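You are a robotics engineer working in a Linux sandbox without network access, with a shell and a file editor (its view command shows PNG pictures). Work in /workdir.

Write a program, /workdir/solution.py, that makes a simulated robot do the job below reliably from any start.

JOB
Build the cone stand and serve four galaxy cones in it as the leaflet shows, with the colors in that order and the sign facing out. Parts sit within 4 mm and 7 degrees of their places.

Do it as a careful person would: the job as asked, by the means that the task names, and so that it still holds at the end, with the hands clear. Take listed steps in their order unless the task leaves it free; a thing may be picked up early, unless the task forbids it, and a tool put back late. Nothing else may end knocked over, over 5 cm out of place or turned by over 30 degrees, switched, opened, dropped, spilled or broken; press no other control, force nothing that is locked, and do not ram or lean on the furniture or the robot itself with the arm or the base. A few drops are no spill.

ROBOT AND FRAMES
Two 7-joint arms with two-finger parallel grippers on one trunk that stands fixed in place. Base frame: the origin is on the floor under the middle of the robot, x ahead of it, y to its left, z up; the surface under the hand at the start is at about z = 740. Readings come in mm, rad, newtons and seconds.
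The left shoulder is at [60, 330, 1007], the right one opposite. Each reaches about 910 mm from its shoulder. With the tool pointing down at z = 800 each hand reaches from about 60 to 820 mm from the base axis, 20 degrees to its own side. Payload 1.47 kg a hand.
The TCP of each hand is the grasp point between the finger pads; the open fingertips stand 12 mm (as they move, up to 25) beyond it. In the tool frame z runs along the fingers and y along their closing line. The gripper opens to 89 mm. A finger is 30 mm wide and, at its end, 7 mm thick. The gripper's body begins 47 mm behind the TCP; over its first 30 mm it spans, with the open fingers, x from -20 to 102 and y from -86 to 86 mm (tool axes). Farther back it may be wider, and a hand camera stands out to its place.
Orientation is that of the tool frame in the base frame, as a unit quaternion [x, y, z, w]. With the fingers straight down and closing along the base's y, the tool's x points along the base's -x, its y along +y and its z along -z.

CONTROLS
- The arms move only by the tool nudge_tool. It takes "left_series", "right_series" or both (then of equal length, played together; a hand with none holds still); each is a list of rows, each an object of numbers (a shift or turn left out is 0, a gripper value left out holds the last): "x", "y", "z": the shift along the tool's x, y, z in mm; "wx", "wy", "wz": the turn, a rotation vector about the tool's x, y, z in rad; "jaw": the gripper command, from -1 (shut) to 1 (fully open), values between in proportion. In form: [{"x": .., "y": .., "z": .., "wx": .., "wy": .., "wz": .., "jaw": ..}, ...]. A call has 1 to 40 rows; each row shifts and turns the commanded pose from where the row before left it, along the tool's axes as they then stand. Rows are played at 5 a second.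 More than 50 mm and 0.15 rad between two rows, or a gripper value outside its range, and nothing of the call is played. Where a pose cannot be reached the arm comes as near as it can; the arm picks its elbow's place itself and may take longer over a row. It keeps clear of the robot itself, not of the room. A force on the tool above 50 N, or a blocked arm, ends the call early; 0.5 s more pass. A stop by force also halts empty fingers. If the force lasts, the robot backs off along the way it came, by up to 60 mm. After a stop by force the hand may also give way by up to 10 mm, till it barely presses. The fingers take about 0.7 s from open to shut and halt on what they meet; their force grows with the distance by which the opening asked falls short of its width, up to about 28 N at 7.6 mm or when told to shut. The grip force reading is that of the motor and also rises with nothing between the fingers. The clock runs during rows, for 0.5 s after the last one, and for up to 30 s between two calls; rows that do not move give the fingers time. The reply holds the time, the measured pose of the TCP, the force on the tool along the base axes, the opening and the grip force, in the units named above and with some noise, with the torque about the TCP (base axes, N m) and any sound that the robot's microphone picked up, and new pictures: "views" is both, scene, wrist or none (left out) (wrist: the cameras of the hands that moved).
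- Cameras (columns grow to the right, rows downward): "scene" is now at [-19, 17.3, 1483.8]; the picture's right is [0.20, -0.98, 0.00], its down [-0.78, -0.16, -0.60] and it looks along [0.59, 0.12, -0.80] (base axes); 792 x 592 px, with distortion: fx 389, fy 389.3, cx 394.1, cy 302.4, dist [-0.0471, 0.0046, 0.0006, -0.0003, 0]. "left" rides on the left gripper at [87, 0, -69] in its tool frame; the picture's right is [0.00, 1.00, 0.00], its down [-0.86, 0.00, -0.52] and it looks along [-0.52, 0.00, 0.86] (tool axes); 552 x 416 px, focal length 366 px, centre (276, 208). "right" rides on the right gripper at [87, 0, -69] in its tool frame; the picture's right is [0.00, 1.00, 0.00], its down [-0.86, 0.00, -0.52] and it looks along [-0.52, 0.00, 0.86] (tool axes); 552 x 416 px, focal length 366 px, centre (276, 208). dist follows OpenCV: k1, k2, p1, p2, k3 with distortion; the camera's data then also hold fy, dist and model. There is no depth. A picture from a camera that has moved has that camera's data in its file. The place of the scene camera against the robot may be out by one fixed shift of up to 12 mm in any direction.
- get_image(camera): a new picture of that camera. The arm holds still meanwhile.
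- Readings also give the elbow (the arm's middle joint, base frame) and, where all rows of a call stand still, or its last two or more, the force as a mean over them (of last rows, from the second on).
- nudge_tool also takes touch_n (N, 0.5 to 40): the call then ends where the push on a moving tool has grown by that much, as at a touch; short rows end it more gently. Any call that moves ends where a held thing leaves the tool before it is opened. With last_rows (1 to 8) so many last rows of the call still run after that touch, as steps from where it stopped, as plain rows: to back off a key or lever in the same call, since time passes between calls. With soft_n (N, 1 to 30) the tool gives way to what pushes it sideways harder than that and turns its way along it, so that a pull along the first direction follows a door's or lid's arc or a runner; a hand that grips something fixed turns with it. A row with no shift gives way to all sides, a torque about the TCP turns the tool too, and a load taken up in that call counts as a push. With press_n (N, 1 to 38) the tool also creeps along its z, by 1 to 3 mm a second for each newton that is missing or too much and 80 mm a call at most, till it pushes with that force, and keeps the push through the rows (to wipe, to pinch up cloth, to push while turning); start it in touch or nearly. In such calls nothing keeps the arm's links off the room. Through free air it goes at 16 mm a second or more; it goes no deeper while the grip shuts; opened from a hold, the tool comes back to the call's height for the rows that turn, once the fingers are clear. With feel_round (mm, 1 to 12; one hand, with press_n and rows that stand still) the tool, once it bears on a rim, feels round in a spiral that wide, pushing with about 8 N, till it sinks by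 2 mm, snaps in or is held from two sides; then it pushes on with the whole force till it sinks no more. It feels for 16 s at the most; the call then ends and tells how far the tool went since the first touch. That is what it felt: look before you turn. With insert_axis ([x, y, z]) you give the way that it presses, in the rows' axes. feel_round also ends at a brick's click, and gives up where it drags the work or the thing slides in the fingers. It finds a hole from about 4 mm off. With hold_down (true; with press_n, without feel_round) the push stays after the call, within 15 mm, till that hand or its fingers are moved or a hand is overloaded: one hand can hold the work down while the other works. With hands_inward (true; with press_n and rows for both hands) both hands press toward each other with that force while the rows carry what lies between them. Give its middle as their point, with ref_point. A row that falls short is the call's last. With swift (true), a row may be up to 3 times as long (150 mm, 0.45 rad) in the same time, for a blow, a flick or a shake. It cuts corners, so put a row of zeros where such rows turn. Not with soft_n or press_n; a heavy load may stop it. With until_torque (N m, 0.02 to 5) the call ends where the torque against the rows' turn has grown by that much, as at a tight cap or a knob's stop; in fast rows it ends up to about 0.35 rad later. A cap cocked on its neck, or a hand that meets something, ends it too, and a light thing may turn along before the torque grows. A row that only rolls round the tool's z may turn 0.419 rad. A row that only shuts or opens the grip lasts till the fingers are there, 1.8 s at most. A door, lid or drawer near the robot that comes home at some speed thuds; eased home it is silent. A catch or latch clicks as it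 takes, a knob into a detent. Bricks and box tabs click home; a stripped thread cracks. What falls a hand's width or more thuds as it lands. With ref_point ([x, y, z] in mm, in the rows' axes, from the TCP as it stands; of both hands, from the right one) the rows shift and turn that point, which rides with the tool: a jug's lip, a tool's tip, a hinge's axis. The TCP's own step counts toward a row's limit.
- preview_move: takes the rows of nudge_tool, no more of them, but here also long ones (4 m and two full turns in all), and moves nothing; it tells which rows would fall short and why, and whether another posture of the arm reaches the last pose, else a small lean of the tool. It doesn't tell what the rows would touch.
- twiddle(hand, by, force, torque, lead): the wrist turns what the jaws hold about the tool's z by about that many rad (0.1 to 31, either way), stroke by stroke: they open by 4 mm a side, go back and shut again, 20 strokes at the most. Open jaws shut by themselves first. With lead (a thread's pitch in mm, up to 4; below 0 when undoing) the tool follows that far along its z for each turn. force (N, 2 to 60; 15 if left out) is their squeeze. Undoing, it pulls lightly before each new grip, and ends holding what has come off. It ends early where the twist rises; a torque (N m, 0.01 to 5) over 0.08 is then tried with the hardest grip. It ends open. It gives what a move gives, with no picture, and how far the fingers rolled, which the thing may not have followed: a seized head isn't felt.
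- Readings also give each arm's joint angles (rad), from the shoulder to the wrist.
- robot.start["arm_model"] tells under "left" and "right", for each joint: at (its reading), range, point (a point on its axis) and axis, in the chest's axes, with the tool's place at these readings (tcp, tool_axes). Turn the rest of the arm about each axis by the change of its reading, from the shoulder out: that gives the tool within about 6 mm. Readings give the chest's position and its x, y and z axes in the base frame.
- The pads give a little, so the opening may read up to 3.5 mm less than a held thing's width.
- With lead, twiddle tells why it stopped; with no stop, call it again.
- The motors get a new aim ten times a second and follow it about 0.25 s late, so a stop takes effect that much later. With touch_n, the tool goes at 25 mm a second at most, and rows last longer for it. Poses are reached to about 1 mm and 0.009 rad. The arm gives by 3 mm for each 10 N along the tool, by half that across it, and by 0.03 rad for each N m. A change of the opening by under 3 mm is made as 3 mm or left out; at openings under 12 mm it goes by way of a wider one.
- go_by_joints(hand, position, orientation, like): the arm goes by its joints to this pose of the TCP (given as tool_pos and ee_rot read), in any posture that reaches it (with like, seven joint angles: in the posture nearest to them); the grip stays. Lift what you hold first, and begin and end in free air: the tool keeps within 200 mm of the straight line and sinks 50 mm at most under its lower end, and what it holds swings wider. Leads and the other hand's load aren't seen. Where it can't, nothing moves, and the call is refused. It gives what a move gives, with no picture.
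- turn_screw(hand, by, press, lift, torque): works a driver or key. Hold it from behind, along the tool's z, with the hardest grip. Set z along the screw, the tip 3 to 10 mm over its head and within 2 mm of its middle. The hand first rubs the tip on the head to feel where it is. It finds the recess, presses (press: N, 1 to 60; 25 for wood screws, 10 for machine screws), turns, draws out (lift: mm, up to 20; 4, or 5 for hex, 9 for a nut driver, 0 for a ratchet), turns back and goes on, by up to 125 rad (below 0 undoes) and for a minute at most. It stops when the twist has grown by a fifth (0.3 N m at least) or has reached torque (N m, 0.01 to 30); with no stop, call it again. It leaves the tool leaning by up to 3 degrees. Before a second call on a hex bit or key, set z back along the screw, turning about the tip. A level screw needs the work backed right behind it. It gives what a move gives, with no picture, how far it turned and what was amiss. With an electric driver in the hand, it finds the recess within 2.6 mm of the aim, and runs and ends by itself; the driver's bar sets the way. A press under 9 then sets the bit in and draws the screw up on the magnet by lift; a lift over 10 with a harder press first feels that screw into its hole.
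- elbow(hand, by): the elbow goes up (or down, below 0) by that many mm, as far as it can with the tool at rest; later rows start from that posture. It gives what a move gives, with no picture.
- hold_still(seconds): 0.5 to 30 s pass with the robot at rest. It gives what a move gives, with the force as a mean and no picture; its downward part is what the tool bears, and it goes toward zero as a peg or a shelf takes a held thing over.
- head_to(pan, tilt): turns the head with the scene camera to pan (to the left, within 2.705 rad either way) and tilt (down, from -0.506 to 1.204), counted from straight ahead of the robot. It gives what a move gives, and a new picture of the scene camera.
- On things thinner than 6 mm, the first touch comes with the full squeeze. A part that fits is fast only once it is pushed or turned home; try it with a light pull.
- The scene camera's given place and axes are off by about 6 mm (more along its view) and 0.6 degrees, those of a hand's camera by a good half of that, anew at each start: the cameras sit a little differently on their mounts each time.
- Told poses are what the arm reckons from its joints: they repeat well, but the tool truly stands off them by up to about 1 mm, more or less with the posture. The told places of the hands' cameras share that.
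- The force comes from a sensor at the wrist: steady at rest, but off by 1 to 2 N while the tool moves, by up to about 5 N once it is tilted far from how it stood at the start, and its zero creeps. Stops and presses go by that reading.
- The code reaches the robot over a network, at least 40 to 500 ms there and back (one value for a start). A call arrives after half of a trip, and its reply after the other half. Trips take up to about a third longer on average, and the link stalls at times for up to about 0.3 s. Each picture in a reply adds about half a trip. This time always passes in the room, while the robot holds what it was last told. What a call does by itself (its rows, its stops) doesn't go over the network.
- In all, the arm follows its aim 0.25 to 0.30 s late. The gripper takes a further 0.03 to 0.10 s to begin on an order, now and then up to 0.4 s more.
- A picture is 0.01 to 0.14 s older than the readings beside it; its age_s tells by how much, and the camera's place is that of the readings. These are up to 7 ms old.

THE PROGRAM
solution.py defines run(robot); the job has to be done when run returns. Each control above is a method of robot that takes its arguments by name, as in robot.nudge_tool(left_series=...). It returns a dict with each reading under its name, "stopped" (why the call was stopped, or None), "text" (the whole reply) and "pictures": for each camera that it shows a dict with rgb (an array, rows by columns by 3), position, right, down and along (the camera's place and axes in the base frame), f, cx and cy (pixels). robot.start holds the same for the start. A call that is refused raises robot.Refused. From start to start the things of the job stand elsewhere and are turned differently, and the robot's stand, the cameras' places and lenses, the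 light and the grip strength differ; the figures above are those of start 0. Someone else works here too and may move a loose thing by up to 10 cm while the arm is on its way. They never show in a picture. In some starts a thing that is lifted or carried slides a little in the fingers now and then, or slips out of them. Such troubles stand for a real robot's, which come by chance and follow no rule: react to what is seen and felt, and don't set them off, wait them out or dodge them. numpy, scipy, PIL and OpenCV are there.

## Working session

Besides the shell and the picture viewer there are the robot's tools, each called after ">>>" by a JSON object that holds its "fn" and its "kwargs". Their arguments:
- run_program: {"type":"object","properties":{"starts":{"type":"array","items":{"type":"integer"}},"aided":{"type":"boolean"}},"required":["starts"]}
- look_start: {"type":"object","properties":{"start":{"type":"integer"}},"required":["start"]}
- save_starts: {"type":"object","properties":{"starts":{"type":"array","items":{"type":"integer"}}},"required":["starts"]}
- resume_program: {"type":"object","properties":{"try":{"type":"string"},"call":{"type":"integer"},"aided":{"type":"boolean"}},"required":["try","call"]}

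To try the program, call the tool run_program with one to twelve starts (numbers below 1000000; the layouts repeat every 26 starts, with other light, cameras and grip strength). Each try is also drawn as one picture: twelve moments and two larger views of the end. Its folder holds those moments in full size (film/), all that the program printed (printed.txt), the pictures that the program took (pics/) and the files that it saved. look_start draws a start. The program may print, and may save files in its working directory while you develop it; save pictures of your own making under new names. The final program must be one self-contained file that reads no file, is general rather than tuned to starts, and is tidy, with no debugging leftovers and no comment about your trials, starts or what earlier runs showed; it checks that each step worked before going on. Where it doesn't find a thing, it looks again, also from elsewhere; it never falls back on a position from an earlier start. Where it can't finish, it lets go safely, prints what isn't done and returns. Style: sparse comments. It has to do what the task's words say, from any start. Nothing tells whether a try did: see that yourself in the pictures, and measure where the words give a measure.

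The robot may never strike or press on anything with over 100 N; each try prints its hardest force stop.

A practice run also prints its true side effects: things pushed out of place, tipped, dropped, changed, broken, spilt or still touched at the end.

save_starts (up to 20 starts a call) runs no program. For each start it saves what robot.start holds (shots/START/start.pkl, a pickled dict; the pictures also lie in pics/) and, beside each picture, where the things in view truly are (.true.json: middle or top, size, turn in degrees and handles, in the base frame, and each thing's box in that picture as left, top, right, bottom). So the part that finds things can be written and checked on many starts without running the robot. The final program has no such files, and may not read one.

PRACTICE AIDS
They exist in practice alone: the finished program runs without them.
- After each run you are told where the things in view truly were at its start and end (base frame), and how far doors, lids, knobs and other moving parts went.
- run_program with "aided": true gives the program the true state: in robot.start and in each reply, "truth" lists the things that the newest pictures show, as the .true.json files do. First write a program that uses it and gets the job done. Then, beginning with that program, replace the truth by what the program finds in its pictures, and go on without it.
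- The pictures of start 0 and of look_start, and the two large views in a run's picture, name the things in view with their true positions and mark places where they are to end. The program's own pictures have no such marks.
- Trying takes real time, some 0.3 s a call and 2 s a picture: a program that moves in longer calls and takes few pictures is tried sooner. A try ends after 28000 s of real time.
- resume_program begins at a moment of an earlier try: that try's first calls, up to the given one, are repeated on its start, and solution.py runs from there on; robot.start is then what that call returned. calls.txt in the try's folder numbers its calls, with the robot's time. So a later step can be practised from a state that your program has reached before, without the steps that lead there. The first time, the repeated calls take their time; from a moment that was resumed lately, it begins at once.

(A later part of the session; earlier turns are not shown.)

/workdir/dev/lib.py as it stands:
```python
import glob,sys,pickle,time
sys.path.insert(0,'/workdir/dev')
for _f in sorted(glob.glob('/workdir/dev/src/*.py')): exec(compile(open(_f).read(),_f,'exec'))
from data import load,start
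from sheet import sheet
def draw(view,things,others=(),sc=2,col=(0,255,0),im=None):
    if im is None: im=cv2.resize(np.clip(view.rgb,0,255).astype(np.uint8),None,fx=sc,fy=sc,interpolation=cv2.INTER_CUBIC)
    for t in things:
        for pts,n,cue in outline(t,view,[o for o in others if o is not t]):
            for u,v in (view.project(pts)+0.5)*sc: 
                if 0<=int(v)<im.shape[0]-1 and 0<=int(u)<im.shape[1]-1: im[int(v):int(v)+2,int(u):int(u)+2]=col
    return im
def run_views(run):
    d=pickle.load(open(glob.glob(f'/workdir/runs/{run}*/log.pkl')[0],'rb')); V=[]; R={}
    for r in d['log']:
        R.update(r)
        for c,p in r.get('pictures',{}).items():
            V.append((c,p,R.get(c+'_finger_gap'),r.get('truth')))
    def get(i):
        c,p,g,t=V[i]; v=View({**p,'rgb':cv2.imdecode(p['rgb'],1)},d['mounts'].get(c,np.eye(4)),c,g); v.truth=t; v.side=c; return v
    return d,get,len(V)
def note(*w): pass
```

```bash
cd /workdir/dev; cat src/c_vision.py src/d_search.py
```

```text
# ---------------------------------------------------------------- pictures

class View:
    """A picture with its camera. mount is the camera's true place in the frame of its told place."""

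    def __init__(self, picture, mount, side=None, gap=None):
        self.told = frame(picture["along"], picture["right"], picture["position"])
        self.tool, self.side, self.gap = self.told @ inverse(CAMERA), side, gap
        self.f = np.array([picture["f"], picture.get("fy", picture["f"])])
        self.centre = np.array([picture["cx"], picture["cy"]]) - 0.5
        rgb = np.ascontiguousarray(picture["rgb"], np.uint8)
        if picture.get("dist") is not None:
            K = np.array([[self.f[0], 0, self.centre[0]], [0, self.f[1], self.centre[1]], [0, 0, 1]])
            rgb = cv2.undistort(rgb, K, np.array(picture["dist"], float))
        self.rgb = cv2.GaussianBlur(rgb.astype(np.float32), (0, 0), 0.6)
        self.size = np.array(rgb.shape[1::-1])
        log = np.log(cv2.GaussianBlur(self.rgb, (0, 0), 0.8) + 4)
        tints = np.dstack([log[..., 0] - log[..., 1], log[..., 1] - log[..., 2], log[..., 1]])
        self.tints = tints - self.table_tint(tints)
        self.maps = {}
        self.remount(mount)

    @staticmethod
    def table_tint(tints):
        samples, usual = tints[::4, ::4].reshape(-1, 3), np.array([0.23, 0.44, 4.97])
        mode = usual
        for _ in range(8):
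            w = np.exp(-0.5 * (((samples - mode) / [0.05, 0.07, 0.3]) ** 2).sum(1))
            mode = (w @ samples + 100 * usual) / (w.sum() + 100)
        return mode.astype(np.float32)

    def remount(self, mount):
        """Sets the camera's place, and the mask of where the fingers don't cover the picture."""
        self.T = self.told @ mount
        mask = np.zeros(self.size[::-1], np.uint8)
        if self.gap is not None:
            for box in finger_boxes(self.gap)[:8]:
                corners = self.project(carry(self.tool, box.corners))
                cv2.fillConvexPoly(mask, cv2.convexHull(corners.astype(np.int32)), 1)
            rough = np.allclose(mount, np.eye(4))
            mask = cv2.dilate(mask, cv2.getStructuringElement(cv2.MORPH_ELLIPSE, (41, 41) if rough else (11, 11)))
        mask[:3], mask[-3:], mask[:, :3], mask[:, -3:] = 1, 1, 1, 1
        self.free = (1 - mask).astype(np.float32)

    def without(self, things):
        """The mask of what is in view, less the things."""
        mask = np.zeros(self.size[::-1], np.uint8)
        for thing in things:
            for solid in thing.model.shown or thing.model.solids:
                corners = np.clip(self.project(carry(thing.T, solid.corners)), -2e4, 2e4)
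                cv2.fillConvexPoly(mask, cv2.convexHull(corners.astype(np.int32)), 1)
        return self.free * (1 - cv2.dilate(mask, np.ones((5, 5), np.uint8)))

    def project(self, points):
        local = (points - self.T[:3, 3]) @ self.T[:3, :3]
        return local[..., :2] / np.maximum(local[..., 2:], 5.0) * self.f + self.centre

    def project_poses(self, T, points):
        """The points of a thing at each of many poses, as complex pixel places."""
        local = (inverse(self.T) @ T)[:, :3].reshape(-1, 4) @ np.c_[points, np.ones(len(points))].T
        x, y, z = local.astype(np.float32).reshape(len(T), 3, -1).transpose(1, 0, 2)
        scale, f, centre = 1 / np.maximum(z, 5), self.f.tolist(), self.centre.tolist()
        return x * scale * f[0] + centre[0] + 1j * (y * scale * f[1] + centre[1])

    def ray(self, uv):
        d = (np.asarray(uv, float) - self.centre) / self.f
        return unit(np.concatenate([d, np.ones(d.shape[:-1] + (1,))], -1) @ self.T[:3, :3].T)

    def on_level(self, uv, z):
        d, eye = self.ray(uv), self.T[:3, 3]
        return eye + d * ((z - eye[2]) / np.minimum(d[..., 2:], -1e-3))

    def pick(self, image, uv):
        u, v = np.moveaxis(np.clip(np.rint(uv), 0, self.size - 1).astype(int), -1, 0)
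        return image[v, u]

    def cue(self, name):
        """A map that is above 0 on the named material, and about 1 where that is plain."""
        if name not in self.maps:
            a, b, light = np.moveaxis(self.tints, -1, 0)
            red = a - 0.35 * b
            terms = {
                "cone": lambda: [(b + 0.5 * a - 0.34) / 0.12, (0.15 - red - 0.1 * np.minimum(light, 0)) / 0.06],
                "wood": lambda: [(red - 0.07 * np.maximum(light, -0.8) - 0.085) / 0.05, (b + 0.32) / 0.1,
                                 (0.38 - b) / 0.08, (0.36 - red) / 0.06],
                "ball": lambda: [np.maximum(np.minimum(-b - 0.26, -light - 0.35), np.minimum(-b - 0.3, red - 0.12))
                                 / 0.12],
                "metal": lambda: [(-b - 0.13) / 0.08, (0.06 - red) / 0.05, (light + 0.75) / 0.2],
                "paper": lambda: [(-b - 0.08) / 0.08, (0.04 - red) / 0.05, (light + 0.25) / 0.2],
                "sign": lambda: [np.maximum(self.cue("paper"), self.cue("ball"))],
                "cap": lambda: [(red - 0.12) / 0.06, (b + 0.25) / 0.1],
                "stripes": lambda: [cv2.dilate(cv2.morphologyEx(light, cv2.MORPH_BLACKHAT, np.ones((7, 7))),
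                                               np.ones((9, 9))) / 0.12 - 1],
                "dark": lambda: [-light / 0.4],
                "light": lambda: [light / 0.4],
            }[name]()
            self.maps[name] = np.min(terms, 0).astype(np.float32)
        return self.maps[name]

    def hidden(self, points, things):
        """Which points lie behind one of the things."""
        rays = unit(self.T[:3, 3] - points)
        steps = np.r_[2:30:3.0, 30:90:5.0, 90:300:14.0]
        steps = steps[steps < np.linalg.norm(self.T[:3, 3] - points, axis=1).min() - 20]
        if not len(steps):
            return np.zeros(len(points), bool)
        return (clearance(points[:, None] + rays[:, None] * steps[:, None], things, 2.0) < 0).any(1)

    def agrees(self, other, thing):
        """Whether a thing in this picture shows at the very same pixels in another."""
        mask = cv2.erode(self.free - self.without([thing]), np.ones((9, 9))) > 0
        lights = [np.log(view.rgb.sum(2) + 30) for view in (self, other)]
        a, b = [cv2.GaussianBlur(light, (0, 0), 1) - cv2.GaussianBlur(light, (0, 0), 2.7) for light in lights]
        scores = [unit(a[mask]) @ unit(np.roll(b, rows, 0)[mask]) for rows in range(-18, 19, 3)]
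        return scores[6] >= max(*scores, 0.3)

    def edges(self, uv, normals, cue, reach):
        """Offset along each normal to the likeliest edge, and that edge's strength."""
        s = np.arange(-reach - 4, reach + 4.1, 0.5)
        at = (uv[:, None] + normals[:, None] * s[:, None]).astype(np.float32)
        rgb = cv2.remap(self.rgb, at, None, cv2.INTER_LINEAR, borderMode=cv2.BORDER_REPLICATE)
        free = cv2.remap(self.free, at, None, cv2.INTER_NEAREST)
        slope = np.linalg.norm(rgb[:, 2:] - rgb[:, :-2], axis=2)
        k = np.arange(7, len(s) - 7)
        peak = (slope[:, k - 1] >= slope[:, k - 2]) & (slope[:, k - 1] > slope[:, k])
        strength = np.tanh(slope[:, k - 1] / (0.12 * rgb[:, k].mean(2) + 4))
        if cue != "any":
            c = cv2.remap(self.cue(cue), at, None, cv2.INTER_LINEAR, borderMode=cv2.BORDER_REPLICATE)
            if cue in ("dark", "light"):
                strength = np.sqrt(strength) * np.clip((c[:, k - 4] - c[:, k + 4]) / 0.7, 0, 1)
            else:
                c = np.clip(c, -1.5, 1.5)
                inner, outer = (c[:, k - 3] + c[:, k - 6]) / 2, (c[:, k + 3] + c[:, k + 6]) / 2
                strength = np.maximum(np.sqrt(strength) * np.clip((inner - outer) / 1.4, 0, 1),
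                                      0.6 * strength * (inner > 0) * (outer > -0.5))
        strength = strength * peak * free[:, k]
        best = (strength * np.exp(-0.5 * (s[k] / (0.8 * reach)) ** 2)).argmax(1)
        rows = np.arange(len(uv))
        before, here, after = (slope[rows, k[best] - 1 + i] for i in (-1, 0, 1))
        fine = 0.25 * (before - after) / np.minimum(before - 2 * here + after, -1e-6)
        return s[k[best]] + np.clip(fine, -0.25, 0.25), strength[rows, best]


def trace(points, view, step=3.0):
    """Evenly spaced points along the convex outline of some points, with outward normals in the picture."""
    uv = view.project(points)
    order = cv2.convexHull(uv.astype(np.float32), returnPoints=False)[:, 0]
    order = np.r_[order, order[0]]
    sides = np.diff(uv[order], axis=0)
    ends = np.r_[0, np.cumsum(np.linalg.norm(sides, axis=1))]
    normals = unit(sides[:, ::-1] * [1, -1])
    at = np.arange(step / 2, ends[-1], max(step, ends[-1] / 400))
    i = np.clip(np.searchsorted(ends, at) - 1, 0, len(sides) - 1)
    depth = np.maximum((points[order] - view.T[:3, 3]) @ view.T[:3, 2], 5.0)
    t = (at - ends[i]) / np.maximum(ends[i + 1] - ends[i], 1e-9)
    t = (t * depth[i] / (t * depth[i] + (1 - t) * depth[i + 1]))[:, None]
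    return points[order[i]] * (1 - t) + points[order[i + 1]] * t, normals[i], uv[order]


def outline(thing, view, others=()):
    """The thing's edges that this view should show, as (points, normals, cue) groups."""
    model, groups = thing.model, []
    if not view.pick(view.free, view.project(carry(thing.T, model.core))).any():
        return []
    pieces = [trace(carry(thing.T, s.corners), view) for s in model.shown]
    for i, (points, normals, _) in enumerate(pieces):
        uv, keep = view.project(points) + normals, np.ones(len(points), bool)
        for j, (_, _, hull) in enumerate(pieces):
            if i != j:
                outward = np.diff(hull, axis=0)[:, ::-1] * [1, -1]
                keep &= ((uv[:, None] - hull[:-1]) * outward).sum(2).max(1) > 0
        groups.append((points[keep], normals[keep], model.edge))
    for rim, normal, cue in model.rims:
        rim = carry(thing.T, rim)
        if angle(thing.T[:3, :3] @ normal, view.T[:3, 3] - rim.mean(0)) < 78:
            groups.append((*trace(rim, view, 2.0 if cue == "dark" else 3.0)[:2], cue))
    visible = []
    for points, normals, cue in groups:
        keep = view.pick(view.free, view.project(points)) > 0
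        if keep.any():
            keep[keep] = ~view.hidden(points[keep], others)
        if keep.any():
            visible.append((points[keep], normals[keep], cue))
    return visible


def match(group, view, others, reach):
    """Edge points of some things, their normals, the offsets to the edges seen, and the strengths of those."""
    found = [(points, normals, *view.edges(view.project(points), normals, cue, reach)) for thing in group
             for points, normals, cue in outline(thing, view, [t for t in (*others, *group) if t is not thing])]
    return [np.concatenate(column) for column in zip(*found)]


NUDGES = np.array([twist(d) for d in np.eye(6) * 1e-4])


def fit(thing, views, spread, others=(), reaches=(10, 6, 4, 3, 2), riders=()):
    """Moves the thing, and the riders with it, onto the edges seen. spread: how far it may move along and about its
    own axes (mm, degrees). Returns the fitted thing, the share of the edge points in view that were found, and how
    many are in view."""
    T, prior = thing.T, 1 / np.r_[spread[:3], np.radians(spread[3:]), 0.4] ** 2
    for reach in reaches:
        group, rows = [part.at(T @ inverse(thing.T) @ part.T) for part in (thing, *riders)], []
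        for view in views:
            found = match(group, view, others, reach)
            if found:
                points, normals, offset, strength = found
                nudged = view.project(carry(T @ NUDGES @ inverse(T), points)) - view.project(points)
                rows.append(np.c_[(nudged * normals).sum(2).T * 1e4, np.ones(len(points)), offset, strength,
                                  np.full(len(points), min(0.3, 40 / len(points)))])
        if not rows:
            return thing, 0.0, 0
        rows = np.vstack(rows)
        J, (offset, strength, weight) = rows[:, :7], rows[:, 7:].T
        drift, step = np.r_[untwist(inverse(thing.T) @ T), 0], np.zeros(7)
        for scale in np.linspace(reach, max(0.6, reach / 5), 5):
            w = weight * strength / (1 + ((offset - J @ step) / scale) ** 2) ** 2 / max(0.7, reach / 3) ** 2
            step = np.linalg.solve(J.T @ (J * w[:, None]) + np.diag(prior), J.T @ (w * offset) - prior * drift)
        T = T @ twist(step)
    return thing.at(T), np.mean((np.abs(offset - J @ step) < 1.3) & (strength > 0.25)), len(rows)


def calibrate(base, views):
    """The camera's mount and the base's pose that explain the base's edges in all of one hand's views."""
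    sights = []
    for view in views:
        seen, share, count = fit(base, [view], (8, 8, 8, 1.5, 1.5, 2), reaches=(14, 10, 6, 4, 3, 2))
        if share > 0.6 and count > 300:
            points, normals, offset, strength = match([seen], view, (), 2)
            good = strength > 0.25
            target = ((view.project(points) * normals).sum(1) + offset)[good]
            sights.append((view, carry(inverse(seen.T), points[good]), normals[good], target))
    if len(sights) < 3:
        raise Stuck("a hand camera could not be checked against the base")
    spread = np.r_[5, 5, 0.5, 1e-3, 1e-3, 0.05, 3, 3, 6, [0.01] * 3, 0.5, ([0.4] * 3 + [6e-4] * 3) * len(sights)]

    def errors(x):
        d, out = x * spread, [x]
        for i, (view, local, normals, target) in enumerate(sights):
            camera = view.told @ twist(d[13 + 6 * i:19 + 6 * i]) @ twist(d[6:12])
            points = carry(inverse(camera) @ base.T @ twist(d[:6]), local)
            miss = ((points[:, :2] / points[:, 2:] * view.f + view.centre) * normals).sum(1) + d[12] - target
            out.append(miss / np.sqrt(1 + np.abs(miss) / 0.5) / 0.6)
        return np.concatenate(out)

    d = least_squares(errors, np.zeros(len(spread))).x * spread
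    return twist(d[6:12]), base.T @ twist(d[:6])


# ---------------------------------------------------------------- searching pictures

def resting(kind):
    """The ways in which a thing can rest, as poses over the origin."""
    def spun(T, step, span=360):
        return turn("z", np.arange(0, span, step)) @ T

    level = shift(z=TABLE)
    return level @ np.concatenate({
        "base": lambda: [spun(shift(z=9), 5, 180)],
        "rail": lambda: [spun(shift(z=22), 4, 180)],
        "topping board": lambda: [spun(shift(20, -40), 5, 180)],
        "leaflet": lambda: [turn("z", np.arange(-30, 31, 3)) @ shift(-6)],
        "cone": lambda: [spun(shift(z=14) @ turn("y", 78.3), 15)],
        "pillar": lambda: [shift(z=np.array([42, 51])), spun(shift(z=12) @ turn("y", 90), 15, 180)],
        "ball": lambda: [shift(z=np.array([23, 31]))],
        "wafer": lambda: [spun(shift(z=z) @ turn("y", 90), 10, 180) for z in (7, 23)],
        "sign": lambda: [spun(shift(z=5) @ turn("x", -90), 10, 180)],
    }[kind]())


def surround(model, T, view):
    """Pixel places just outside the outline at each pose, with their weights."""
    if model.beside is not None:
        return view.project_poses(T, model.beside), 1 / len(model.beside)
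    hull, ways = view.project_poses(T, model.hull), np.exp(2j * np.pi * np.arange(12) / 12).astype(np.complex64)
    outermost = np.stack([(hull * way.conj()).real.argmax(1) for way in ways], 1)
    corners = np.take_along_axis(hull, outermost, 1) + ways * (5 * view.f[0] / distance(T, view.T) + 1)[:, None]
    sides = np.roll(corners, -1, 1) - corners
    lengths = np.tile(np.abs(sides), 3)
    return np.concatenate([corners + sides * t for t in (0.15, 0.5, 0.85)], 1), lengths / lengths.sum(1)[:, None]


def likeness(model, T, views, masks):
    """For each pose, how far the views show the thing's material inside its outline and none just outside."""
    sums = np.zeros((2, len(T), 2))
    for view, mask in zip(views, masks):
        votes = np.dstack([mask * np.clip(2 * view.cue(model.cue), -1, 1), mask])
        shown = np.flatnonzero(np.abs(view.project(T[:, :3, 3]) - view.centre).max(1) < 300 + model.radius)
        for part in np.split(shown, range(2000, len(shown), 2000)) if len(shown) else ():
            inside = view.project_poses(T[part], model.core), 1 / len(model.core)
            for i, (at, weight) in enumerate([inside, surround(model, T[part], view)]):
                seen = cv2.remap(votes, at.real.astype(np.float32), at.imag.astype(np.float32), cv2.INTER_NEAREST)
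                sums[i, part] += np.stack([(seen[..., k] * weight).sum(1) for k in (0, 1)], 1)
    return [0.6, -0.4] @ (sums[..., 0] / (sums[..., 1] + 0.2))


def striping(T, views, masks):
    """For each pose of a wafer, how plainly its winding stripe shows, from 0 to 1."""
    along = np.arange(-33, 33.1, 1.5)
    wave, plain, shown = np.exp(2j * np.pi * along / 12.4), 0, 0
    for view, mask in zip(views, masks):
        at = view.project_poses(T, np.outer(along, UP))
        light, free = [cv2.remap(np.ascontiguousarray(image), at.real.astype(np.float32), at.imag.astype(np.float32),
                                 cv2.INTER_LINEAR) for image in (view.tints[..., 2], mask)]
        swing = np.abs((light - light.mean(1)[:, None]) @ wave) * np.sqrt(2) / len(along)
        seen = (free.min(1) > 0.5) & (np.abs(at[:, -1] - at[:, 0]) > 30)
        plain, shown = plain + seen * swing ** 2 / (light.var(1) + 0.004), shown + seen
    return plain / (shown + 0.1)


def table_top(views):
    """Places on the table, 5 mm apart: those within the bounds of what has its colour."""
    xs, ys = np.arange(150, 1050, 5), np.arange(-560, 800, 5)
    spots, votes = grid(xs, ys, [0]), 0
    for view in views:
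        uv = view.project(spots + TABLE * UP)
        alike = (np.abs(view.pick(view.tints, uv)) < [0.07, 0.12, 0.6]).all(1)
        votes = votes + view.pick(view.free, uv) * (2 * alike - 1)
    top = cv2.morphologyEx(np.uint8(votes > 0).reshape(len(xs), -1), cv2.MORPH_OPEN, np.ones((7, 7)))
    areas = cv2.findContours(top, cv2.RETR_EXTERNAL, cv2.CHAIN_APPROX_SIMPLE)[0]
    j, i, width, depth = cv2.boundingRect(max(areas, key=cv2.contourArea))
    return grid(xs[i + 4:i + depth - 4], ys[j + 4:j + width - 4], [0])


def search(kind, views, ignored, count, spots):
    """The likeliest poses of a kind of thing at some places on the table, best first."""
    ways, model = resting(kind), MODELS[kind]
    masks = [view.without(ignored) for view in views]
    spots = spots[(spots % (5 if model.radius < 70 else 10) == 0).all(1)]
    poses = []
    for level in np.unique(ways[:, 2, 3].round()):
        uvs = [view.project(spots + [0, 0, level]) for view in views]
        seen = [view.pick(mask, uv) for view, mask, uv in zip(views, masks, uvs)]
        votes = sum(w * (view.pick(view.cue("stripes" if kind == "wafer" else model.cue), uv) > 0)
                    for view, w, uv in zip(views, seen, uvs))
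        seeds = spots[votes > 0.3 * sum(seen)]
        poses.append((pose(p=seeds)[:, None] @ ways[ways[:, 2, 3].round() == level]).reshape(-1, 4, 4))
    poses = np.concatenate(poses)
    if kind == "wafer":
        scores = np.concatenate([striping(part, views, masks)
                                 for part in np.split(poses, range(9000, len(poses), 9000))]) if len(poses) else []
    else:
        scores = likeness(model, poses, views, masks)
    found = []
    while len(found) < count and len(poses) and scores.max() > 0.2:
        found.append(Thing(kind, poses[scores.argmax()]))
        ends = np.array([[model.radius, 0, 0], [0, 0, model.radius]])[int(kind not in FLAT)]
        apart = np.linalg.norm((poses - found[-1].T)[:, :3] @ np.array([[*ends, 1], [*-ends, 1]]).T, axis=1).max(1)
        poses, scores = poses[apart > 0.45 * model.radius], scores[apart > 0.45 * model.radius]
    return found


def spread_of(thing, slack):
    """How far a fit may move a resting thing along and about its own axes."""
    if thing.kind in FIXTURES:
        return np.r_[slack, slack, 0.01, 0.01, 0.01, slack / 3]
    upward = np.abs(thing.T[2, :3]) > 0.7
    lean = {"ball": 14, "cone": 5, "wafer": 4 if upward[2] else 12, "sign": 3}.get(thing.kind, 1.5) * min(slack / 3, 1)
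    turns = np.where(upward, slack / 2 if thing.kind in FLAT else 2 * slack, lean)
    return np.r_[np.where(upward, min(slack, 5), slack), turns[:2], turns[2] if thing.kind in FLAT else 1e-3]


def tints_on(thing, points, views, others, cue=None):
    """What the views show at those of some points of a thing that aren't hidden: tints, or a cue's values."""
    points, seen = carry(thing.T, points), []
    for view in views:
        uv = view.project(points)
        shown = view.pick(view.free, uv) > 0
        if shown.any():
            shown[shown] = ~view.hidden(points[shown], others)
        seen.append(view.pick(view.cue(cue) if cue else view.tints, uv)[shown])
    return np.concatenate(seen)


def rate(guess, views, others, slack=6.0, riders=(), reaches=(10, 6, 4, 3, 2)):
    """Fits a guess. Returns the thing and a score from 0 to 1 for its edges and colour, or None if too little shows."""
    thing, share, count = fit(guess, views, spread_of(guess, slack), others, reaches, riders)
    if count < 40:
        return guess, None
    if thing.model.cue != "any":
        inside = tints_on(thing, thing.model.core, views, others, thing.model.cue) > 0
        share *= min(1, (inside.sum() + 1) / (0.7 * len(inside) + 1))
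    if thing.kind == "wafer" and abs(thing.axis[2]) < 0.7:
        share *= min(1, 3 * striping(thing.T[None], views, [view.free for view in views])[0])
    return thing, share


def score_of(rated):
    return rated[1] or 0.0


def name_colours(tints):
    """Gives each tint the name of a ball's colour, none twice. Also returns how far off they are in all."""
    misses = np.linalg.norm(np.array(tints)[:, None, :2] - list(COLOURS.values()), axis=2)
    rows, columns = linear_sum_assignment(misses)
    return [list(COLOURS)[column] for column in columns], misses[rows, columns].sum()
```

```bash
cd /workdir/dev; cat t_log.py; cat x1.py; python3 t_log.py 026_start29 500 540 | cut -c1-220
```

```text
from lib import *
d=pickle.load(open(glob.glob(f'/workdir/runs/{sys.argv[1]}*/log.pkl')[0],'rb')); a,b=map(int,sys.argv[2:4]); R={}
for r in d['log']:
    R.update(r)
    if a<=r['n']<=b:
        n,k=r['call']; side=[s for s in HANDS if s+'_series' in k or k.get('hand')==s or k.get('camera')==s]
        if not side or n=='get_image': print(r['n'],n); continue
        s=side[0]; rows=k.get(s+'_series',[])
        print(r['n'],n[:5],s[0],len(rows),f"{R['clock']:.1f}",np.round(R[s+'_tool_pos']).astype(int),'z',Rotation.from_quat(R[s+'_ee_rot']).as_matrix()[:,2].round(2),'q',np.round(R[s+'_joint angles'],1),'F',np.round(R[s+'_force']).astype(int),'g',R[s+'_finger_gap'],(r['stopped'] or '')[:60])
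def _build(self):
    def rd(a): return f'{a.gap:.1f}/{float(a.read("grip_force")):.1f}'
    for k,c in enumerate(sorted(self.all('wafer'),key=lambda c:c.p[0])[:3]):
        t=best_taking(self.arms,c,self.but(c)); a=t.arm; hold=t.spin@t.hold
        self.approach(a,c,hold,t.width); a.reach(c.T@hold,5,touch_n=7); out=[]
        for ask in np.arange(11,(7.4,5.9,3)[k],-0.5):
            a.open_to(max(ask+3.2,12.2)); a.open_to(ask); out.append(f'{ask:.1f}:'+rd(a))
        print('wafer',k,*out); self.back_out(a,30)
    g=GRIPS['cone']; keep=(g.width>22)&(g.width<30)
    g.T,g.width,g.cost,g.firm=g.T[keep],g.width[keep],g.cost[keep],g.firm[keep]
    for k,c in enumerate(sorted(self.all('cone'),key=lambda c:c.p[0])[:3:2]):
        t=best_taking(self.arms,c,self.but(c)); a=t.arm; hold=t.spin@t.hold
        self.approach(a,c,hold,t.width); a.reach(c.T@hold,5,touch_n=7); out=[]
        for ask in np.arange(2,(-4.1,-7)[k],-0.7)+t.width:
            a.open_to(ask+3.2); a.open_to(ask); out.append(f'{ask:.1f}:'+rd(a))
        print('cone',k,round(t.width,1),*out); self.back_out(a,44)
Job.build=_build
500 nudge r 1 837.9 [ 509 -423  848] z [ 0.57  0.56 -0.61] q [-0.3  0.1 -0.2  2.4  1.4  0.9 -2.4] F [1 1 0] g 64.0 
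501 nudge r 1 838.7 [ 509 -423  848] z [ 0.57  0.56 -0.6 ] q [-0.3  0.1 -0.2  2.4  1.4  0.9 -2.4] F [1 1 0] g 64.0 
502 hold_still
503 get_image
504 nudge r 3 842.0 [ 509 -423  848] z [ 0.57  0.56 -0.6 ] q [-0.3  0.1 -0.2  2.4  1.4  0.9 -2.4] F [1 1 0] g 88.8 
505 nudge r 9 844.5 [ 439 -423 1064] z [ 0.52 -0.   -0.86] q [-0.6 -0.7  0.2  2.6  0.5  0.8 -0.6] F [2 1 0] g 88.8 
506 hold_still
507 get_image
508 nudge r 9 848.4 [ 459 -270 1028] z [ 0.37 -0.27 -0.89] q [-0.5 -0.6  0.7  2.4  0.1  0.9 -0.8] F [1 0 0] g 88.8 
509 hold_still
510 get_image
511 nudge r 3 851.7 [ 460 -271 1028] z [ 0.37 -0.27 -0.89] q [-0.5 -0.6  0.7  2.4  0.1  0.9 -0.8] F [1 0 1] g 64.0 
512 nudge r 7 853.8 [ 576 -376  872] z [ 0.    0.06 -1.  ] q [-0.6  0.3  0.6  2.  -0.1  0.9 -0.9] F [0 0 0] g 64.0 
513 nudge r 1 854.7 [ 576 -376  873] z [ 0.01  0.06 -1.  ] q [-0.7  0.3  0.6  2.  -0.1  0.9 -0.9] F [0 0 0] g 64.0 
514 nudge r 1 855.5 [ 577 -375  872] z [ 0.01  0.05 -1.  ] q [-0.6  0.3  0.6  2.  -0.1  0.9 -0.9] F [0 0 1] g 64.0 
515 nudge r 1 856.4 [ 576 -375  873] z [ 0.01  0.06 -1.  ] q [-0.7  0.3  0.6  2.  -0.1  0.9 -0.9] F [0 0 1] g 64.0 
516 hold_still
517 get_image
518 nudge r 8 860.0 [ 578 -373  817] z [ 0.    0.06 -1.  ] q [-0.6  0.4  0.6  2.  -0.2  0.8 -0.8] F [0 0 0] g 64.0 
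519 nudge r 1 860.8 [ 578 -373  816] z [ 0.    0.06 -1.  ] q [-0.6  0.4  0.6  2.  -0.2  0.8 -0.8] F [0 0 1] g 64.0 
520 nudge r 1 861.7 [ 577 -372  817] z [ 0.01  0.05 -1.  ] q [-0.6  0.4  0.6  2.  -0.2  0.8 -0.8] F [0 0 0] g 64.0 
521 hold_still
522 get_image
523 nudge r 10 865.7 [ 578 -370  772] z [ 0.01  0.05 -1.  ] q [-0.6  0.5  0.5  2.  -0.3  0.7 -0.8] F [0 0 0] g 64.0 
524 nudge r 1 866.6 [ 578 -370  771] z [ 0.    0.06 -1.  ] q [-0.6  0.5  0.5  2.  -0.3  0.7 -0.8] F [0 0 0] g 64.0 
525 nudge r 1 867.4 [ 578 -371  771] z [ 0.01  0.06 -1.  ] q [-0.6  0.5  0.5  2.  -0.3  0.7 -0.8] F [0 0 1] g 64.0 
526 nudge r 3 869.0 [ 578 -371  771] z [ 0.01  0.06 -1.  ] q [-0.6  0.5  0.5  2.  -0.3  0.7 -0.8] F [1 0 1] g 47.5 
527 hold_still
528 get_image
529 nudge r 3 871.6 [ 578 -369  783] z [ 0.01  0.06 -1.  ] q [-0.6  0.5  0.5  2.  -0.3  0.7 -0.8] F [0 0 0] g 47.5 
530 nudge r 11 874.5 [ 578 -371  834] z [ 0.    0.06 -1.  ] q [-0.6  0.4  0.6  2.  -0.2  0.8 -0.8] F [0 0 0] g 47.5 
531 hold_still
532 get_image
533 nudge r 28 881.7 [ 350  109 1002] z [ 0.93 -0.2  -0.31] q [ 0.5  0.4  1.1  2.  -1.5  1.7 -0.9] F [2 1 0] g 47.5 
534 nudge r 10 882.5 [ 350  109 1002] z [ 0.93 -0.2  -0.31] q [ 0.5  0.4  1.1  2.  -1.5  1.7 -0.9] F [1 1 0] g 47.5 
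535 nudge r 10 883.4 [ 350  109 1002] z [ 0.93 -0.2  -0.31] q [ 0.5  0.4  1.1  2.  -1.5  1.7 -0.9] F [1 1 0] g 47.5 
536 nudge r 10 884.2 [ 350  109 1002] z [ 0.93 -0.2  -0.31] q [ 0.5  0.4  1.1  2.  -1.5  1.7 -0.9] F [1 1 0] g 47.5 
537 nudge r 39 898.4 [ 561 -294  795] z [ 0.04 -0.04 -1.  ] q [-0.4  0.4  0.5  2.1 -0.4  0.7  1.2] F [1 0 1] g 47.5 
538 hold_still
539 get_image
540 nudge r 4 901.2 [ 562 -293  780] z [ 0.05 -0.04 -1.  ] q [-0.5  0.4  0.6  2.1 -0.5  0.6  1.2] F [0 0 0] g 47.5 
```

```bash
cd /workdir/dev; cat src/a_geometry.py src/b_models.py
```

```text
"""Builds the cone stand and serves four galaxy cones in it. Lengths are in mm."""
import collections
import contextlib
import itertools

import cv2
import numpy as np
from scipy.optimize import least_squares, linear_sum_assignment
from scipy.spatial.transform import Rotation

TABLE = 740.0
UP = np.array([0.0, 0.0, 1.0])
HANDS = ("left", "right")


class Trouble(Exception):
    """Something didn't go as planned; the step is to be looked at and tried again."""


class NoWay(Trouble):
    """The hand has no clear way to a pose, and hasn't moved."""


class Stuck(Exception):
    """The job can't be finished."""


# ---------------------------------------------------------------- geometry

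def unit(v):
    v = np.asarray(v, float)
    return v / np.maximum(np.linalg.norm(v, axis=-1, keepdims=True), 1e-12)


def pose(R=np.eye(3), p=(0, 0, 0)):
    R, p = np.asarray(R, float), np.asarray(p, float)
    T = np.zeros(np.broadcast_shapes(R.shape[:-2], p.shape[:-1]) + (4, 4))
    T[..., :3, :3], T[..., :3, 3], T[..., 3, 3] = R, p, 1
    return T


def shift(x=0, y=0, z=0):
    return pose(p=np.stack(np.broadcast_arrays(x, y, z), -1))


def turn(axis, degrees):
    v = np.radians(np.asarray(degrees, float))[..., None] * np.eye(3)["xyz".index(axis)]
    return pose(Rotation.from_rotvec(v.reshape(-1, 3)).as_matrix().reshape(v.shape + (3,)))


def twist(d):
    return pose(Rotation.from_rotvec(d[3:6]).as_matrix(), d[:3])


def untwist(T):
    return np.r_[T[:3, 3], Rotation.from_matrix(T[:3, :3]).as_rotvec()]


def inverse(T):
    R = np.swapaxes(T[..., :3, :3], -1, -2)
    return pose(R, -(R @ T[..., :3, 3:])[..., 0])


def carry(T, points):
    return np.asarray(points) @ np.swapaxes(T[..., :3, :3], -1, -2) + T[..., None, :3, 3]


def moved(T, by):
    return pose(p=by) @ T


def frame(z, x, p=(0, 0, 0)):
    z, x = unit(z), np.asarray(x, float)
    x = unit(x - z * (x @ z) + 1e-6 * np.cross(z, [0.3, 0.5, 0.8]))
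    return pose(np.c_[x, np.cross(z, x), z], p)


def heading(v):
    return np.degrees(np.arctan2(v[..., 1], v[..., 0]))


def angle(u, v):
    return np.degrees(np.arccos(np.clip((unit(u) * unit(v)).sum(-1), -1, 1)))


def distance(A, B):
    return np.linalg.norm(A[..., :3, 3] - B[..., :3, 3], axis=-1)


def grid(*axes):
    return np.stack(np.meshgrid(*axes, indexing="ij"), -1).reshape(-1, len(axes)).astype(float)


def ring(radius, z=0.0, count=24, x=0.0, y=0.0):
    a = np.arange(count) * 2 * np.pi / count
    return np.c_[x + radius * np.cos(a), y + radius * np.sin(a), np.full(count, z)]


def spaced(low, high, step):
    return np.linspace(low, high, max(2, int(np.ceil((high - low) / step)) + 1))


def scattered(points, count):
    """Some of the points, as far from each other as may be."""
    chosen, gaps = [], np.linalg.norm(points - points.mean(0), axis=1)
    for _ in range(count):
        chosen.append(points[gaps.argmax()])
        gaps = np.minimum(gaps if len(chosen) > 1 else np.inf, np.linalg.norm(points - chosen[-1], axis=1))
    return np.array(chosen)


class Box:
    def __init__(self, x, y, z, corner=0.0):
        self.low, self.high = np.array([x, y, z], float).T
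        self.corners = np.unique(np.vstack([
            ring(corner, h, 16, a, b) for a in (x[0] + corner, x[1] - corner)
            for b in (y[0] + corner, y[1] - corner) for h in z]), axis=0)

    def gap(self, points):
        d = np.maximum(self.low - points, points - self.high)
        return np.linalg.norm(np.maximum(d, 0), axis=-1) + np.minimum(d.max(-1), 0)

    def skin(self, step):
        points = grid(*[spaced(a, b, step) for a, b in zip(self.low, self.high)])
        return points[self.gap(points) > -1e-6]


class Lathe:
    """A convex body of revolution about z, given as (height, radius) pairs."""

    def __init__(self, *profile):
        self.h, self.r = np.array(sorted(profile), float).T
        self.low = np.array([-self.r.max(), -self.r.max(), self.h[0]])
        self.high = np.array([self.r.max(), self.r.max(), self.h[-1]])
        self.corners = np.vstack([ring(r, h, 48) for h, r in profile])

    def gap(self, points):
        r, h = np.hypot(points[..., 0], points[..., 1]), points[..., 2]
        slope = np.diff(self.r) / np.diff(self.h)
        side = ((r[..., None] - self.r[:-1] - slope * (h[..., None] - self.h[:-1])) / np.hypot(1, slope)).max(-1)
        return np.maximum(side, np.maximum(self.h[0] - h, h - self.h[-1]))

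    def skin(self, step):
        rings = [(np.interp(h, self.h, self.r), h) for h in spaced(self.h[0], self.h[-1], step)]
        return np.vstack([ring(r, h, max(6, int(6.3 * r / step))) for r, h in rings])
# ---------------------------------------------------------------- what the things look like

class Model:
    """solids: convex pieces, of which the first few are shown as an outline; rims: (loop, normal, cue) of inner
    edges; probes: for a flat thing, points on it and points beside it."""

    def __init__(self, cue, solids, rims=(), shown=None, probes=None, edge=None):
        self.cue, self.edge, self.solids, self.rims, self.shown = cue, edge or cue, solids, rims, solids[:shown]
        self.skin = np.vstack([s.skin(5.0) for s in solids])
        self.radius = np.linalg.norm(self.skin, axis=1).max()
        self.shell = scattered(self.skin, 160)
        self.bounds = grid(*zip(self.skin.min(0), self.skin.max(0)))
        if probes is None:
            self.hull = scattered(np.vstack([s.corners for s in self.shown]), 32)
            probes = scattered(np.vstack([s.skin(3.0) for s in self.shown]), 40) * [0.6, 0.6, 0.8], None
        self.core, self.beside = probes


def loop(x, y, z):
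    return np.array([[x[0], y[0], z], [x[1], y[0], z], [x[1], y[1], z], [x[0], y[1], z]], float)


def plate(x, y, z, holes=()):
    """Probes of a plate with wide holes at these x."""
    def patch(margin):
        return grid(spaced(x[0] - margin, x[1] + margin, 24), spaced(y[0] - margin, y[1] + margin, 24), [z])

    inside, outside = patch(-4), patch(9)
    outside = outside[Box(x, y, (z - 1, z + 1)).gap(outside) > 0]
    for hole in holes:
        inside = inside[np.hypot(inside[:, 0] - hole, inside[:, 1]) > 22.5]
        outside = np.vstack([outside, ring(9, z, 4, hole)])
    return inside, outside


PILLAR_X, CONE_X, ROW_Y, SLOT_Y = (-148, 148), (-102, -34, 34, 102), 14, -42
RACK_X, WAFER_X, BLOCK_X = (-111, -37, 37, 111), (-35, 1, 37, 73), (-135.5, -83.5)
COLOURS = {"blue": (-0.41, -0.86), "pink": (0.44, -0.58), "black": (-0.15, -0.46), "purple": (0.22, -0.90)}
FIXTURES = ("leaflet", "base", "cone board", "topping board")
FLAT = (*FIXTURES, "rail", "sign")
TWO_ENDED = ("pillar", "wafer", "rail")
SOLID = ("ball", "cone", "pillar")
LEAFLET_DOTS = (96.3, 120.5, 144.7, 168.8)
LEAN = np.radians(28.0)
PAGE = frame([-np.cos(LEAN), 0, np.sin(LEAN)], [0, -1, 0], [0, 0, 2])

MODELS = {
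    "base": Model("wood", [Box((-170, 170), (-58, 58), (-9, 9), 10)],
                  [(ring(5.5, 9, 24, x, ROW_Y), UP, "dark") for x in PILLAR_X + CONE_X]
                  + [(loop((-45.75, 45.75), (SLOT_Y - 3.5, SLOT_Y + 3.5), 9), UP, "dark")],
                  probes=plate((-170, 170), (-58, 58), 9)),
    "rail": Model("wood", [Box((-165, 165), (-27, 27), (-4, 4), 10)],
                  [(ring(5.6, 4, 24, x), UP, "any") for x in PILLAR_X]
                  + [(ring(20.5, 4, 48, x), UP, "any") for x in CONE_X],
                  probes=plate((-165, 165), (-27, 27), 4, CONE_X)),
    "sign": Model("sign", [Box((-45, 45), (-3, 3), (-26, 26))], [(loop((-45, 45), (-3, 3), 26), UP, "any")], edge="any"),
    "pillar": Model("wood", [Lathe((-33, 11), (-21, 11), (-16, 9)), Lathe((-16, 9), (16, 9)),
                             Lathe((16, 9), (21, 11), (33, 11)),
                             Lathe((-42, 3.8), (-40, 5), (-33, 5)), Lathe((33, 5), (40, 5), (42, 3.8))],
                    [(ring(5, 40 * end, 24), UP * end, "light") for end in (1, -1)], shown=3),
    "cone": Model("cone", [Lathe((-57.5, 1.8), (-56, 3.4), (50, 24.2), (57.5, 25.1))],
                  [(ring(25.1, 57.5, 48), UP, "any"), (ring(22.6, 57.5, 48), UP, "dark")]),
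    "ball": Model("ball", [Lathe((-22.5, 16), (-13.5, 26), (-11, 26.7), (-2, 25.5), (4, 24.5), (11, 21.9), (17, 17.7),
                                 (21, 12.7), (23.3, 7.7))], [(ring(7.4, 23.3, 32), UP, "dark")]),
    "wafer": Model("any", [Lathe((-37.5, 5.5), (37.5, 5.5))], [(ring(5.5, 37.5, 24), UP, "cap")]),
    "cone board": Model("any", [Box((-155, 155), (22, 78), (62, 68), 8), Box((-165, 165), (-90, 91), (0, 6), 8),
                                Box((-155, 155), (22, 78), (6, 12)),
                                *[Box((x - 4, x + 4), (24, 76), (6, 62)) for x in (-150, 150)],
                                *[Box((x - 5, x + 5), (-86, -17), (6, 20)) for x in (-68, 68)],
                                *[Box((x - 5, x + 5), y, (20, 26)) for x in (-68, 68) for y in ((-86, -80), (-23, -17))]],
                        [(ring(16, 68, 40, x, 50), UP, "any") for x in RACK_X], shown=1),
    "topping board": Model("metal", [Box((-160, 119.5), (4, 76), (6, 9), 10), Box((-166, 166), (-82, 83), (0, 6), 8),
                                     Box((-156, -63), (-64, -32), (6, 18)), Box((-51, 89), (-64, -32), (6, 30)),
                                     Box((134, 158), (-68, 38), (6, 18))],
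                           [(ring(5.6, 18, 24, x, -48), UP, "dark") for x in BLOCK_X], shown=1,
                           probes=plate((-160, 119.5), (4, 76), 9)),
    "leaflet": Model("paper", [Box((0, 202), (-212, 212), (0, 3))]
                     + [Box((h * np.tan(LEAN), 202), (-212, 212), (h, h + 19)) for h in range(0, 250, 19)],
                     [(carry(PAGE, loop((-212, 212), (0, 297), 0)), PAGE[:3, 2], "paper")], shown=0,
                     probes=(carry(PAGE, grid(spaced(-207, 207, 23), [5, 12, 85], [0])),
                             np.vstack([grid([-12, -5], spaced(-200, 200, 40), [0]),
                                        carry(PAGE, grid([-226, -218, 218, 226], [5, 20, 35, 50], [0]))]))),
}


class Thing:
    def __init__(self, kind, T, colour=None):
        self.kind, self.T, self.colour, self.model = kind, T, colour, MODELS[kind]

    def __str__(self):
        return f"{self.colour} {self.kind}" if self.colour else self.kind

    @property
    def p(self):
        return self.T[:3, 3]

    @property
    def axis(self):
        return self.T[:3, 2]

    def at(self, T):
        return Thing(self.kind, T, self.colour)

    def gap(self, points):
        local = (points - self.p) @ self.T[:3, :3]
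        return np.min([s.gap(local) for s in self.model.solids], 0)


def clearance(points, things, limit=20.0):
    """Distance of each point from the table and the things, up to a limit."""
    flat = points.reshape(-1, 3)
    gaps = np.minimum(flat[:, 2] - TABLE, limit)
    low, high = flat.min(0), flat.max(0)
    for thing in things:
        extent = carry(thing.T, thing.model.bounds)
        a, b = extent.min(0) - limit, extent.max(0) + limit
        if (a < high).all() and (b > low).all():
            near = np.flatnonzero(flat[:, 2] < b[2])
            near = near[((flat[near] > a) & (flat[near] < b)).all(1)]
            if len(near):
                gaps[near] = np.minimum(gaps[near], thing.gap(flat[near]))
    return gaps.reshape(points.shape[:-1])


# ---------------------------------------------------------------- the gripper

OPEN = 88.9
CAMERA = frame([-0.517, 0, 0.856], [0, 1, 0], [87, 0, -70])
HAND_BODY = [Box((-22, 22), (-54, 54), (-75, -47)), Box((-30, 30), (-54, 54), (-110, -75)),
             Box((-38, 38), (-54, 54), (-175, -110)), Box((-57, -30), (-22, 22), (-130, -76)),
             Box((72, 112), (-15, 15), (-112, -62)), Box((38, 75), (-7, 7), (-135, -95))]


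def fingertip(gap):
    """How far the fingertips stand beyond the TCP at this opening."""
    return np.sqrt(55.0 ** 2 - (gap / 2 - 9) ** 2) - 30.0


def finger_boxes(gap):
    tip, g = fingertip(gap), gap / 2
    boxes = [((-15.5, 15.5), (g, g + 7), (tip - 18, tip)), ((-15.5, 15.5), (g, g + 10), (tip - 37, tip - 18)),
             ((-15.5, 15.5), (g, g + 18), (tip - 46, tip - 37)), ((-12, 12), (g + 2, g + 26), (tip - 54, tip - 46)),
             ((-12, 12), (g + 2, g + 35), (tip - 64, tip - 54)), ((-7, 7), (g + 10, g + 43), (-90, tip - 64))]
    return [Box(x, sorted(side * np.array(y)), z) for x, y, z in boxes for side in (1, -1)]


def outer_skin(boxes, step):
    points = np.vstack([box.skin(step) for box in boxes])
    points = points[np.min([box.gap(points) for box in boxes], 0) > -1e-6]
    return points[np.unique((points / (0.45 * step)).round(), axis=0, return_index=True)[1]]


BODY_SKIN = outer_skin(HAND_BODY, 19.0)
FINGER_SKIN = np.vstack([outer_skin(finger_boxes(0)[0:4:2], 9.5), outer_skin(finger_boxes(0)[4::2], 16.0)])
FINGER_SKIN[:, 2] -= fingertip(0)
SKIN_MARGIN = np.r_[np.tile(np.where(FINGER_SKIN[:, 2] < -38, 2.0, 0.0), 2), np.full(len(BODY_SKIN), 5.0)]


def hand_skin(gap):
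    """Points on the gripper in the tool frame, for one opening or many."""
    gap = np.asarray(gap, float)[..., None]
    finger = FINGER_SKIN + np.stack([0 * gap, gap / 2, fingertip(gap)], -1)
    body = np.broadcast_to(BODY_SKIN, gap.shape[:-1] + BODY_SKIN.shape)
    return np.concatenate([finger, finger * [1, -1, 1], body], -2)


HAND_CORNERS = np.unique([(hand_skin(gap) @ ring(1, rise, 16).T).argmax(0) for gap in (10, 55, OPEN)
                          for rise in (0, 0.3, 0.7, 1.5, 5)])


def hand_room(T, gap, things, limit=15.0):
    return (clearance(carry(T, hand_skin(gap)), things, limit + 5) - SKIN_MARGIN).min(-1)
```

```bash
cd /workdir; ls runs | tail -12; for d in runs/027* runs/028*; do echo $d; cut -c1-420 $d/printed.txt; done; cat dev/t_sum.py
```

```text
021_start7
022_start7
023_start1
023_start7
024_start0
024_start1
025_start0
025_start1
026_start29
026_start32
027_start32
028_start32
runs/027_start32
0 44.9:47.9/8.5 45.3:47.2/3.3 45.7:47.6/3.3 46.1:47.6/2.3 46.5:47.6/3.0 46.9:47.2/0.0 47.3:47.2/0.1 47.7:47.9/0.0 48.1:47.9/0.0 48.5:47.9/0.1 48.9:49.3/0.0 49.3:49.3/0.1 49.7:50.0/0.1 50.1:50.0/0.1 end 45.1/0.0
1 45.5:49.3/8.6 45.0:48.6/10.4 44.5:48.3/11.2 44.0:47.9/10.7 43.5:47.6/10.8 43.0:46.9/11.7 42.5:46.9/11.4 42.0:46.5/11.9 41.5:45.8/12.3 41.0:45.5/12.6 40.5:45.1/12.6 40.0:45.1/13.0 39.5:44.4/13.0
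2 50.5:50.8/0.0 50.0:50.0/1.3 49.5:50.0/2.0 49.0:50.0/2.6 48.5:50.0/3.7 48.0:49.7/3.8 47.5:49.7/3.5 47.0:49.3/6.0 46.5:49.3/6.2 46.0:49.3/6.9 45.5:48.6/9.1 45.0:48.3/10.0 44.5:47.9/10.2
The stand is built and the four cones are served.
runs/028_start32
wafer 0 11.0:11.2/0.0 10.5:10.8/0.7 10.0:10.8/2.8 9.5:10.8/2.9 9.0:10.8/3.2 8.5:10.1/9.7 8.0:9.4/11.4 7.5:9.4/4.2
wafer 1 11.0:11.2/0.0 10.5:10.8/0.2 10.0:10.8/2.7 9.5:10.8/3.5 9.0:10.8/3.2 8.5:9.4/9.3 8.0:10.1/3.1 7.5:10.1/4.8 7.0:8.8/12.6 6.5:9.1/6.1 6.0:9.1/7.1
wafer 2 11.0:11.2/0.0 10.5:10.8/0.7 10.0:10.8/1.7 9.5:10.8/2.7 9.0:10.8/3.1 8.5:10.5/6.3 8.0:10.1/11.9 7.5:10.1/7.2 7.0:9.4/12.9 6.5:9.4/7.9 6.0:9.1/14.2 5.5:9.1/8.5 5.0:8.8/15.0 4.5:8.4/17.1 4.0:8.4/17.9 3.5:8.0/18.3
cone 0 26.7 28.7:28.3/0.2 28.0:28.3/0.1 27.3:27.3/0.1 26.6:26.2/0.2 25.9:26.2/0.7 25.2:25.9/1.7 24.5:25.9/3.9 23.8:25.9/5.5 23.1:25.9/6.9
cone 1 26.7 28.7:28.3/0.2 28.0:28.3/0.2 27.3:27.3/0.0 26.6:26.2/0.8 25.9:25.9/1.3 25.2:25.9/1.3 24.5:25.9/1.6 23.8:25.5/5.9 23.1:25.5/5.8 22.4:25.5/6.5 21.7:25.5/9.2 21.0:25.2/12.4 20.3:24.8/12.5
The stand is built and the four cones are served.
"""terse digest of runs: t_sum.py RUNPREFIX [v]"""
import glob,sys,re
for f in sorted(glob.glob(f'/workdir/runs/{sys.argv[1]}*/notes.txt')):
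    print('==',f.split('/')[-2]); cur=''; L=open(f).read().splitlines()
    for l in L:
        m=re.match(r'\[(\d+) p(-?\d+) (\d+)s\] (\w+) ?(.*)',l)
        if not m: cur+='\n'+l[:150]; continue
        n,p,t,w,r=m.groups()
        if w=='step': print(cur) if cur else 0; cur=f'{n}:'
        elif w=='plan':
            x=re.match(r'(.*?)@\[(\d+), (-?\d+).*? (\d) (True|False) ([\d.]+) (\w+)',r); cur+=f' {x[1]}({x[2]},{x[3]})>{x[4] if x[5]=="True" else "relay"} {x[7][0].upper()}{float(x[6]):.0f}'
        elif w in('renew','weigh','check','stand','still'):
            x=re.match(r'(.*?) \[.*?\] d\[(.*?)\] ([\d.]+)deg (\S+)( \d+)?(?: err\[(.*?)\] tilt([\d.]+)/(\d+))?',r)
            d=sum(float(a)**2 for a in x[2].split(','))**.5; e=sum(float(a)**2 for a in x[6].split(','))**.5 if x[6] else 0
            te=abs(min(float(x[7]),180-float(x[7]))-min(int(x[8]),180-int(x[8]))) if x[6] else 0
            low=x[4]!='None' and float(x[4])<(0.55 if w!='stand' or int(x[5])>100 else -1)
            if w=='weigh' or d>3 and x[1]!='leaflet' or float(x[3])>5 or low or e>3 or te>3.5 or (x[4]=='None' and w=='renew'): cur+=f' [p{p} {w} {x[1]} d{d:.1f}/{x[3]}° s{x[4]}'+(f' e{e:.1f}/{te:.0f}°' if x[6] else '')+']'
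        elif w=='insert': cur+=' i'+re.search(r'\] (-?[\d.]+)',r)[1][:-1]
        elif w=='gripped': x=r.split(); cur+=f' g{float(x[-2])-float(x[-1]):.1f}'
        elif w=='seek':
            s=float(r.split()[-1])
            if (cur and cur[0].isdigit() and s>0.25) or 0.25<s<0.62: cur+=f' [p{p} seek {r.split("^")[0]} {s if "^" in r else ""}]'
        elif w=='leaflet': cur+=' '+''.join(a[:2] for a in re.findall(r"'(\w+)'",r))
        else: cur+=f' [p{p} {w} {r[:110]}]'
    print(cur, t+'s')
```

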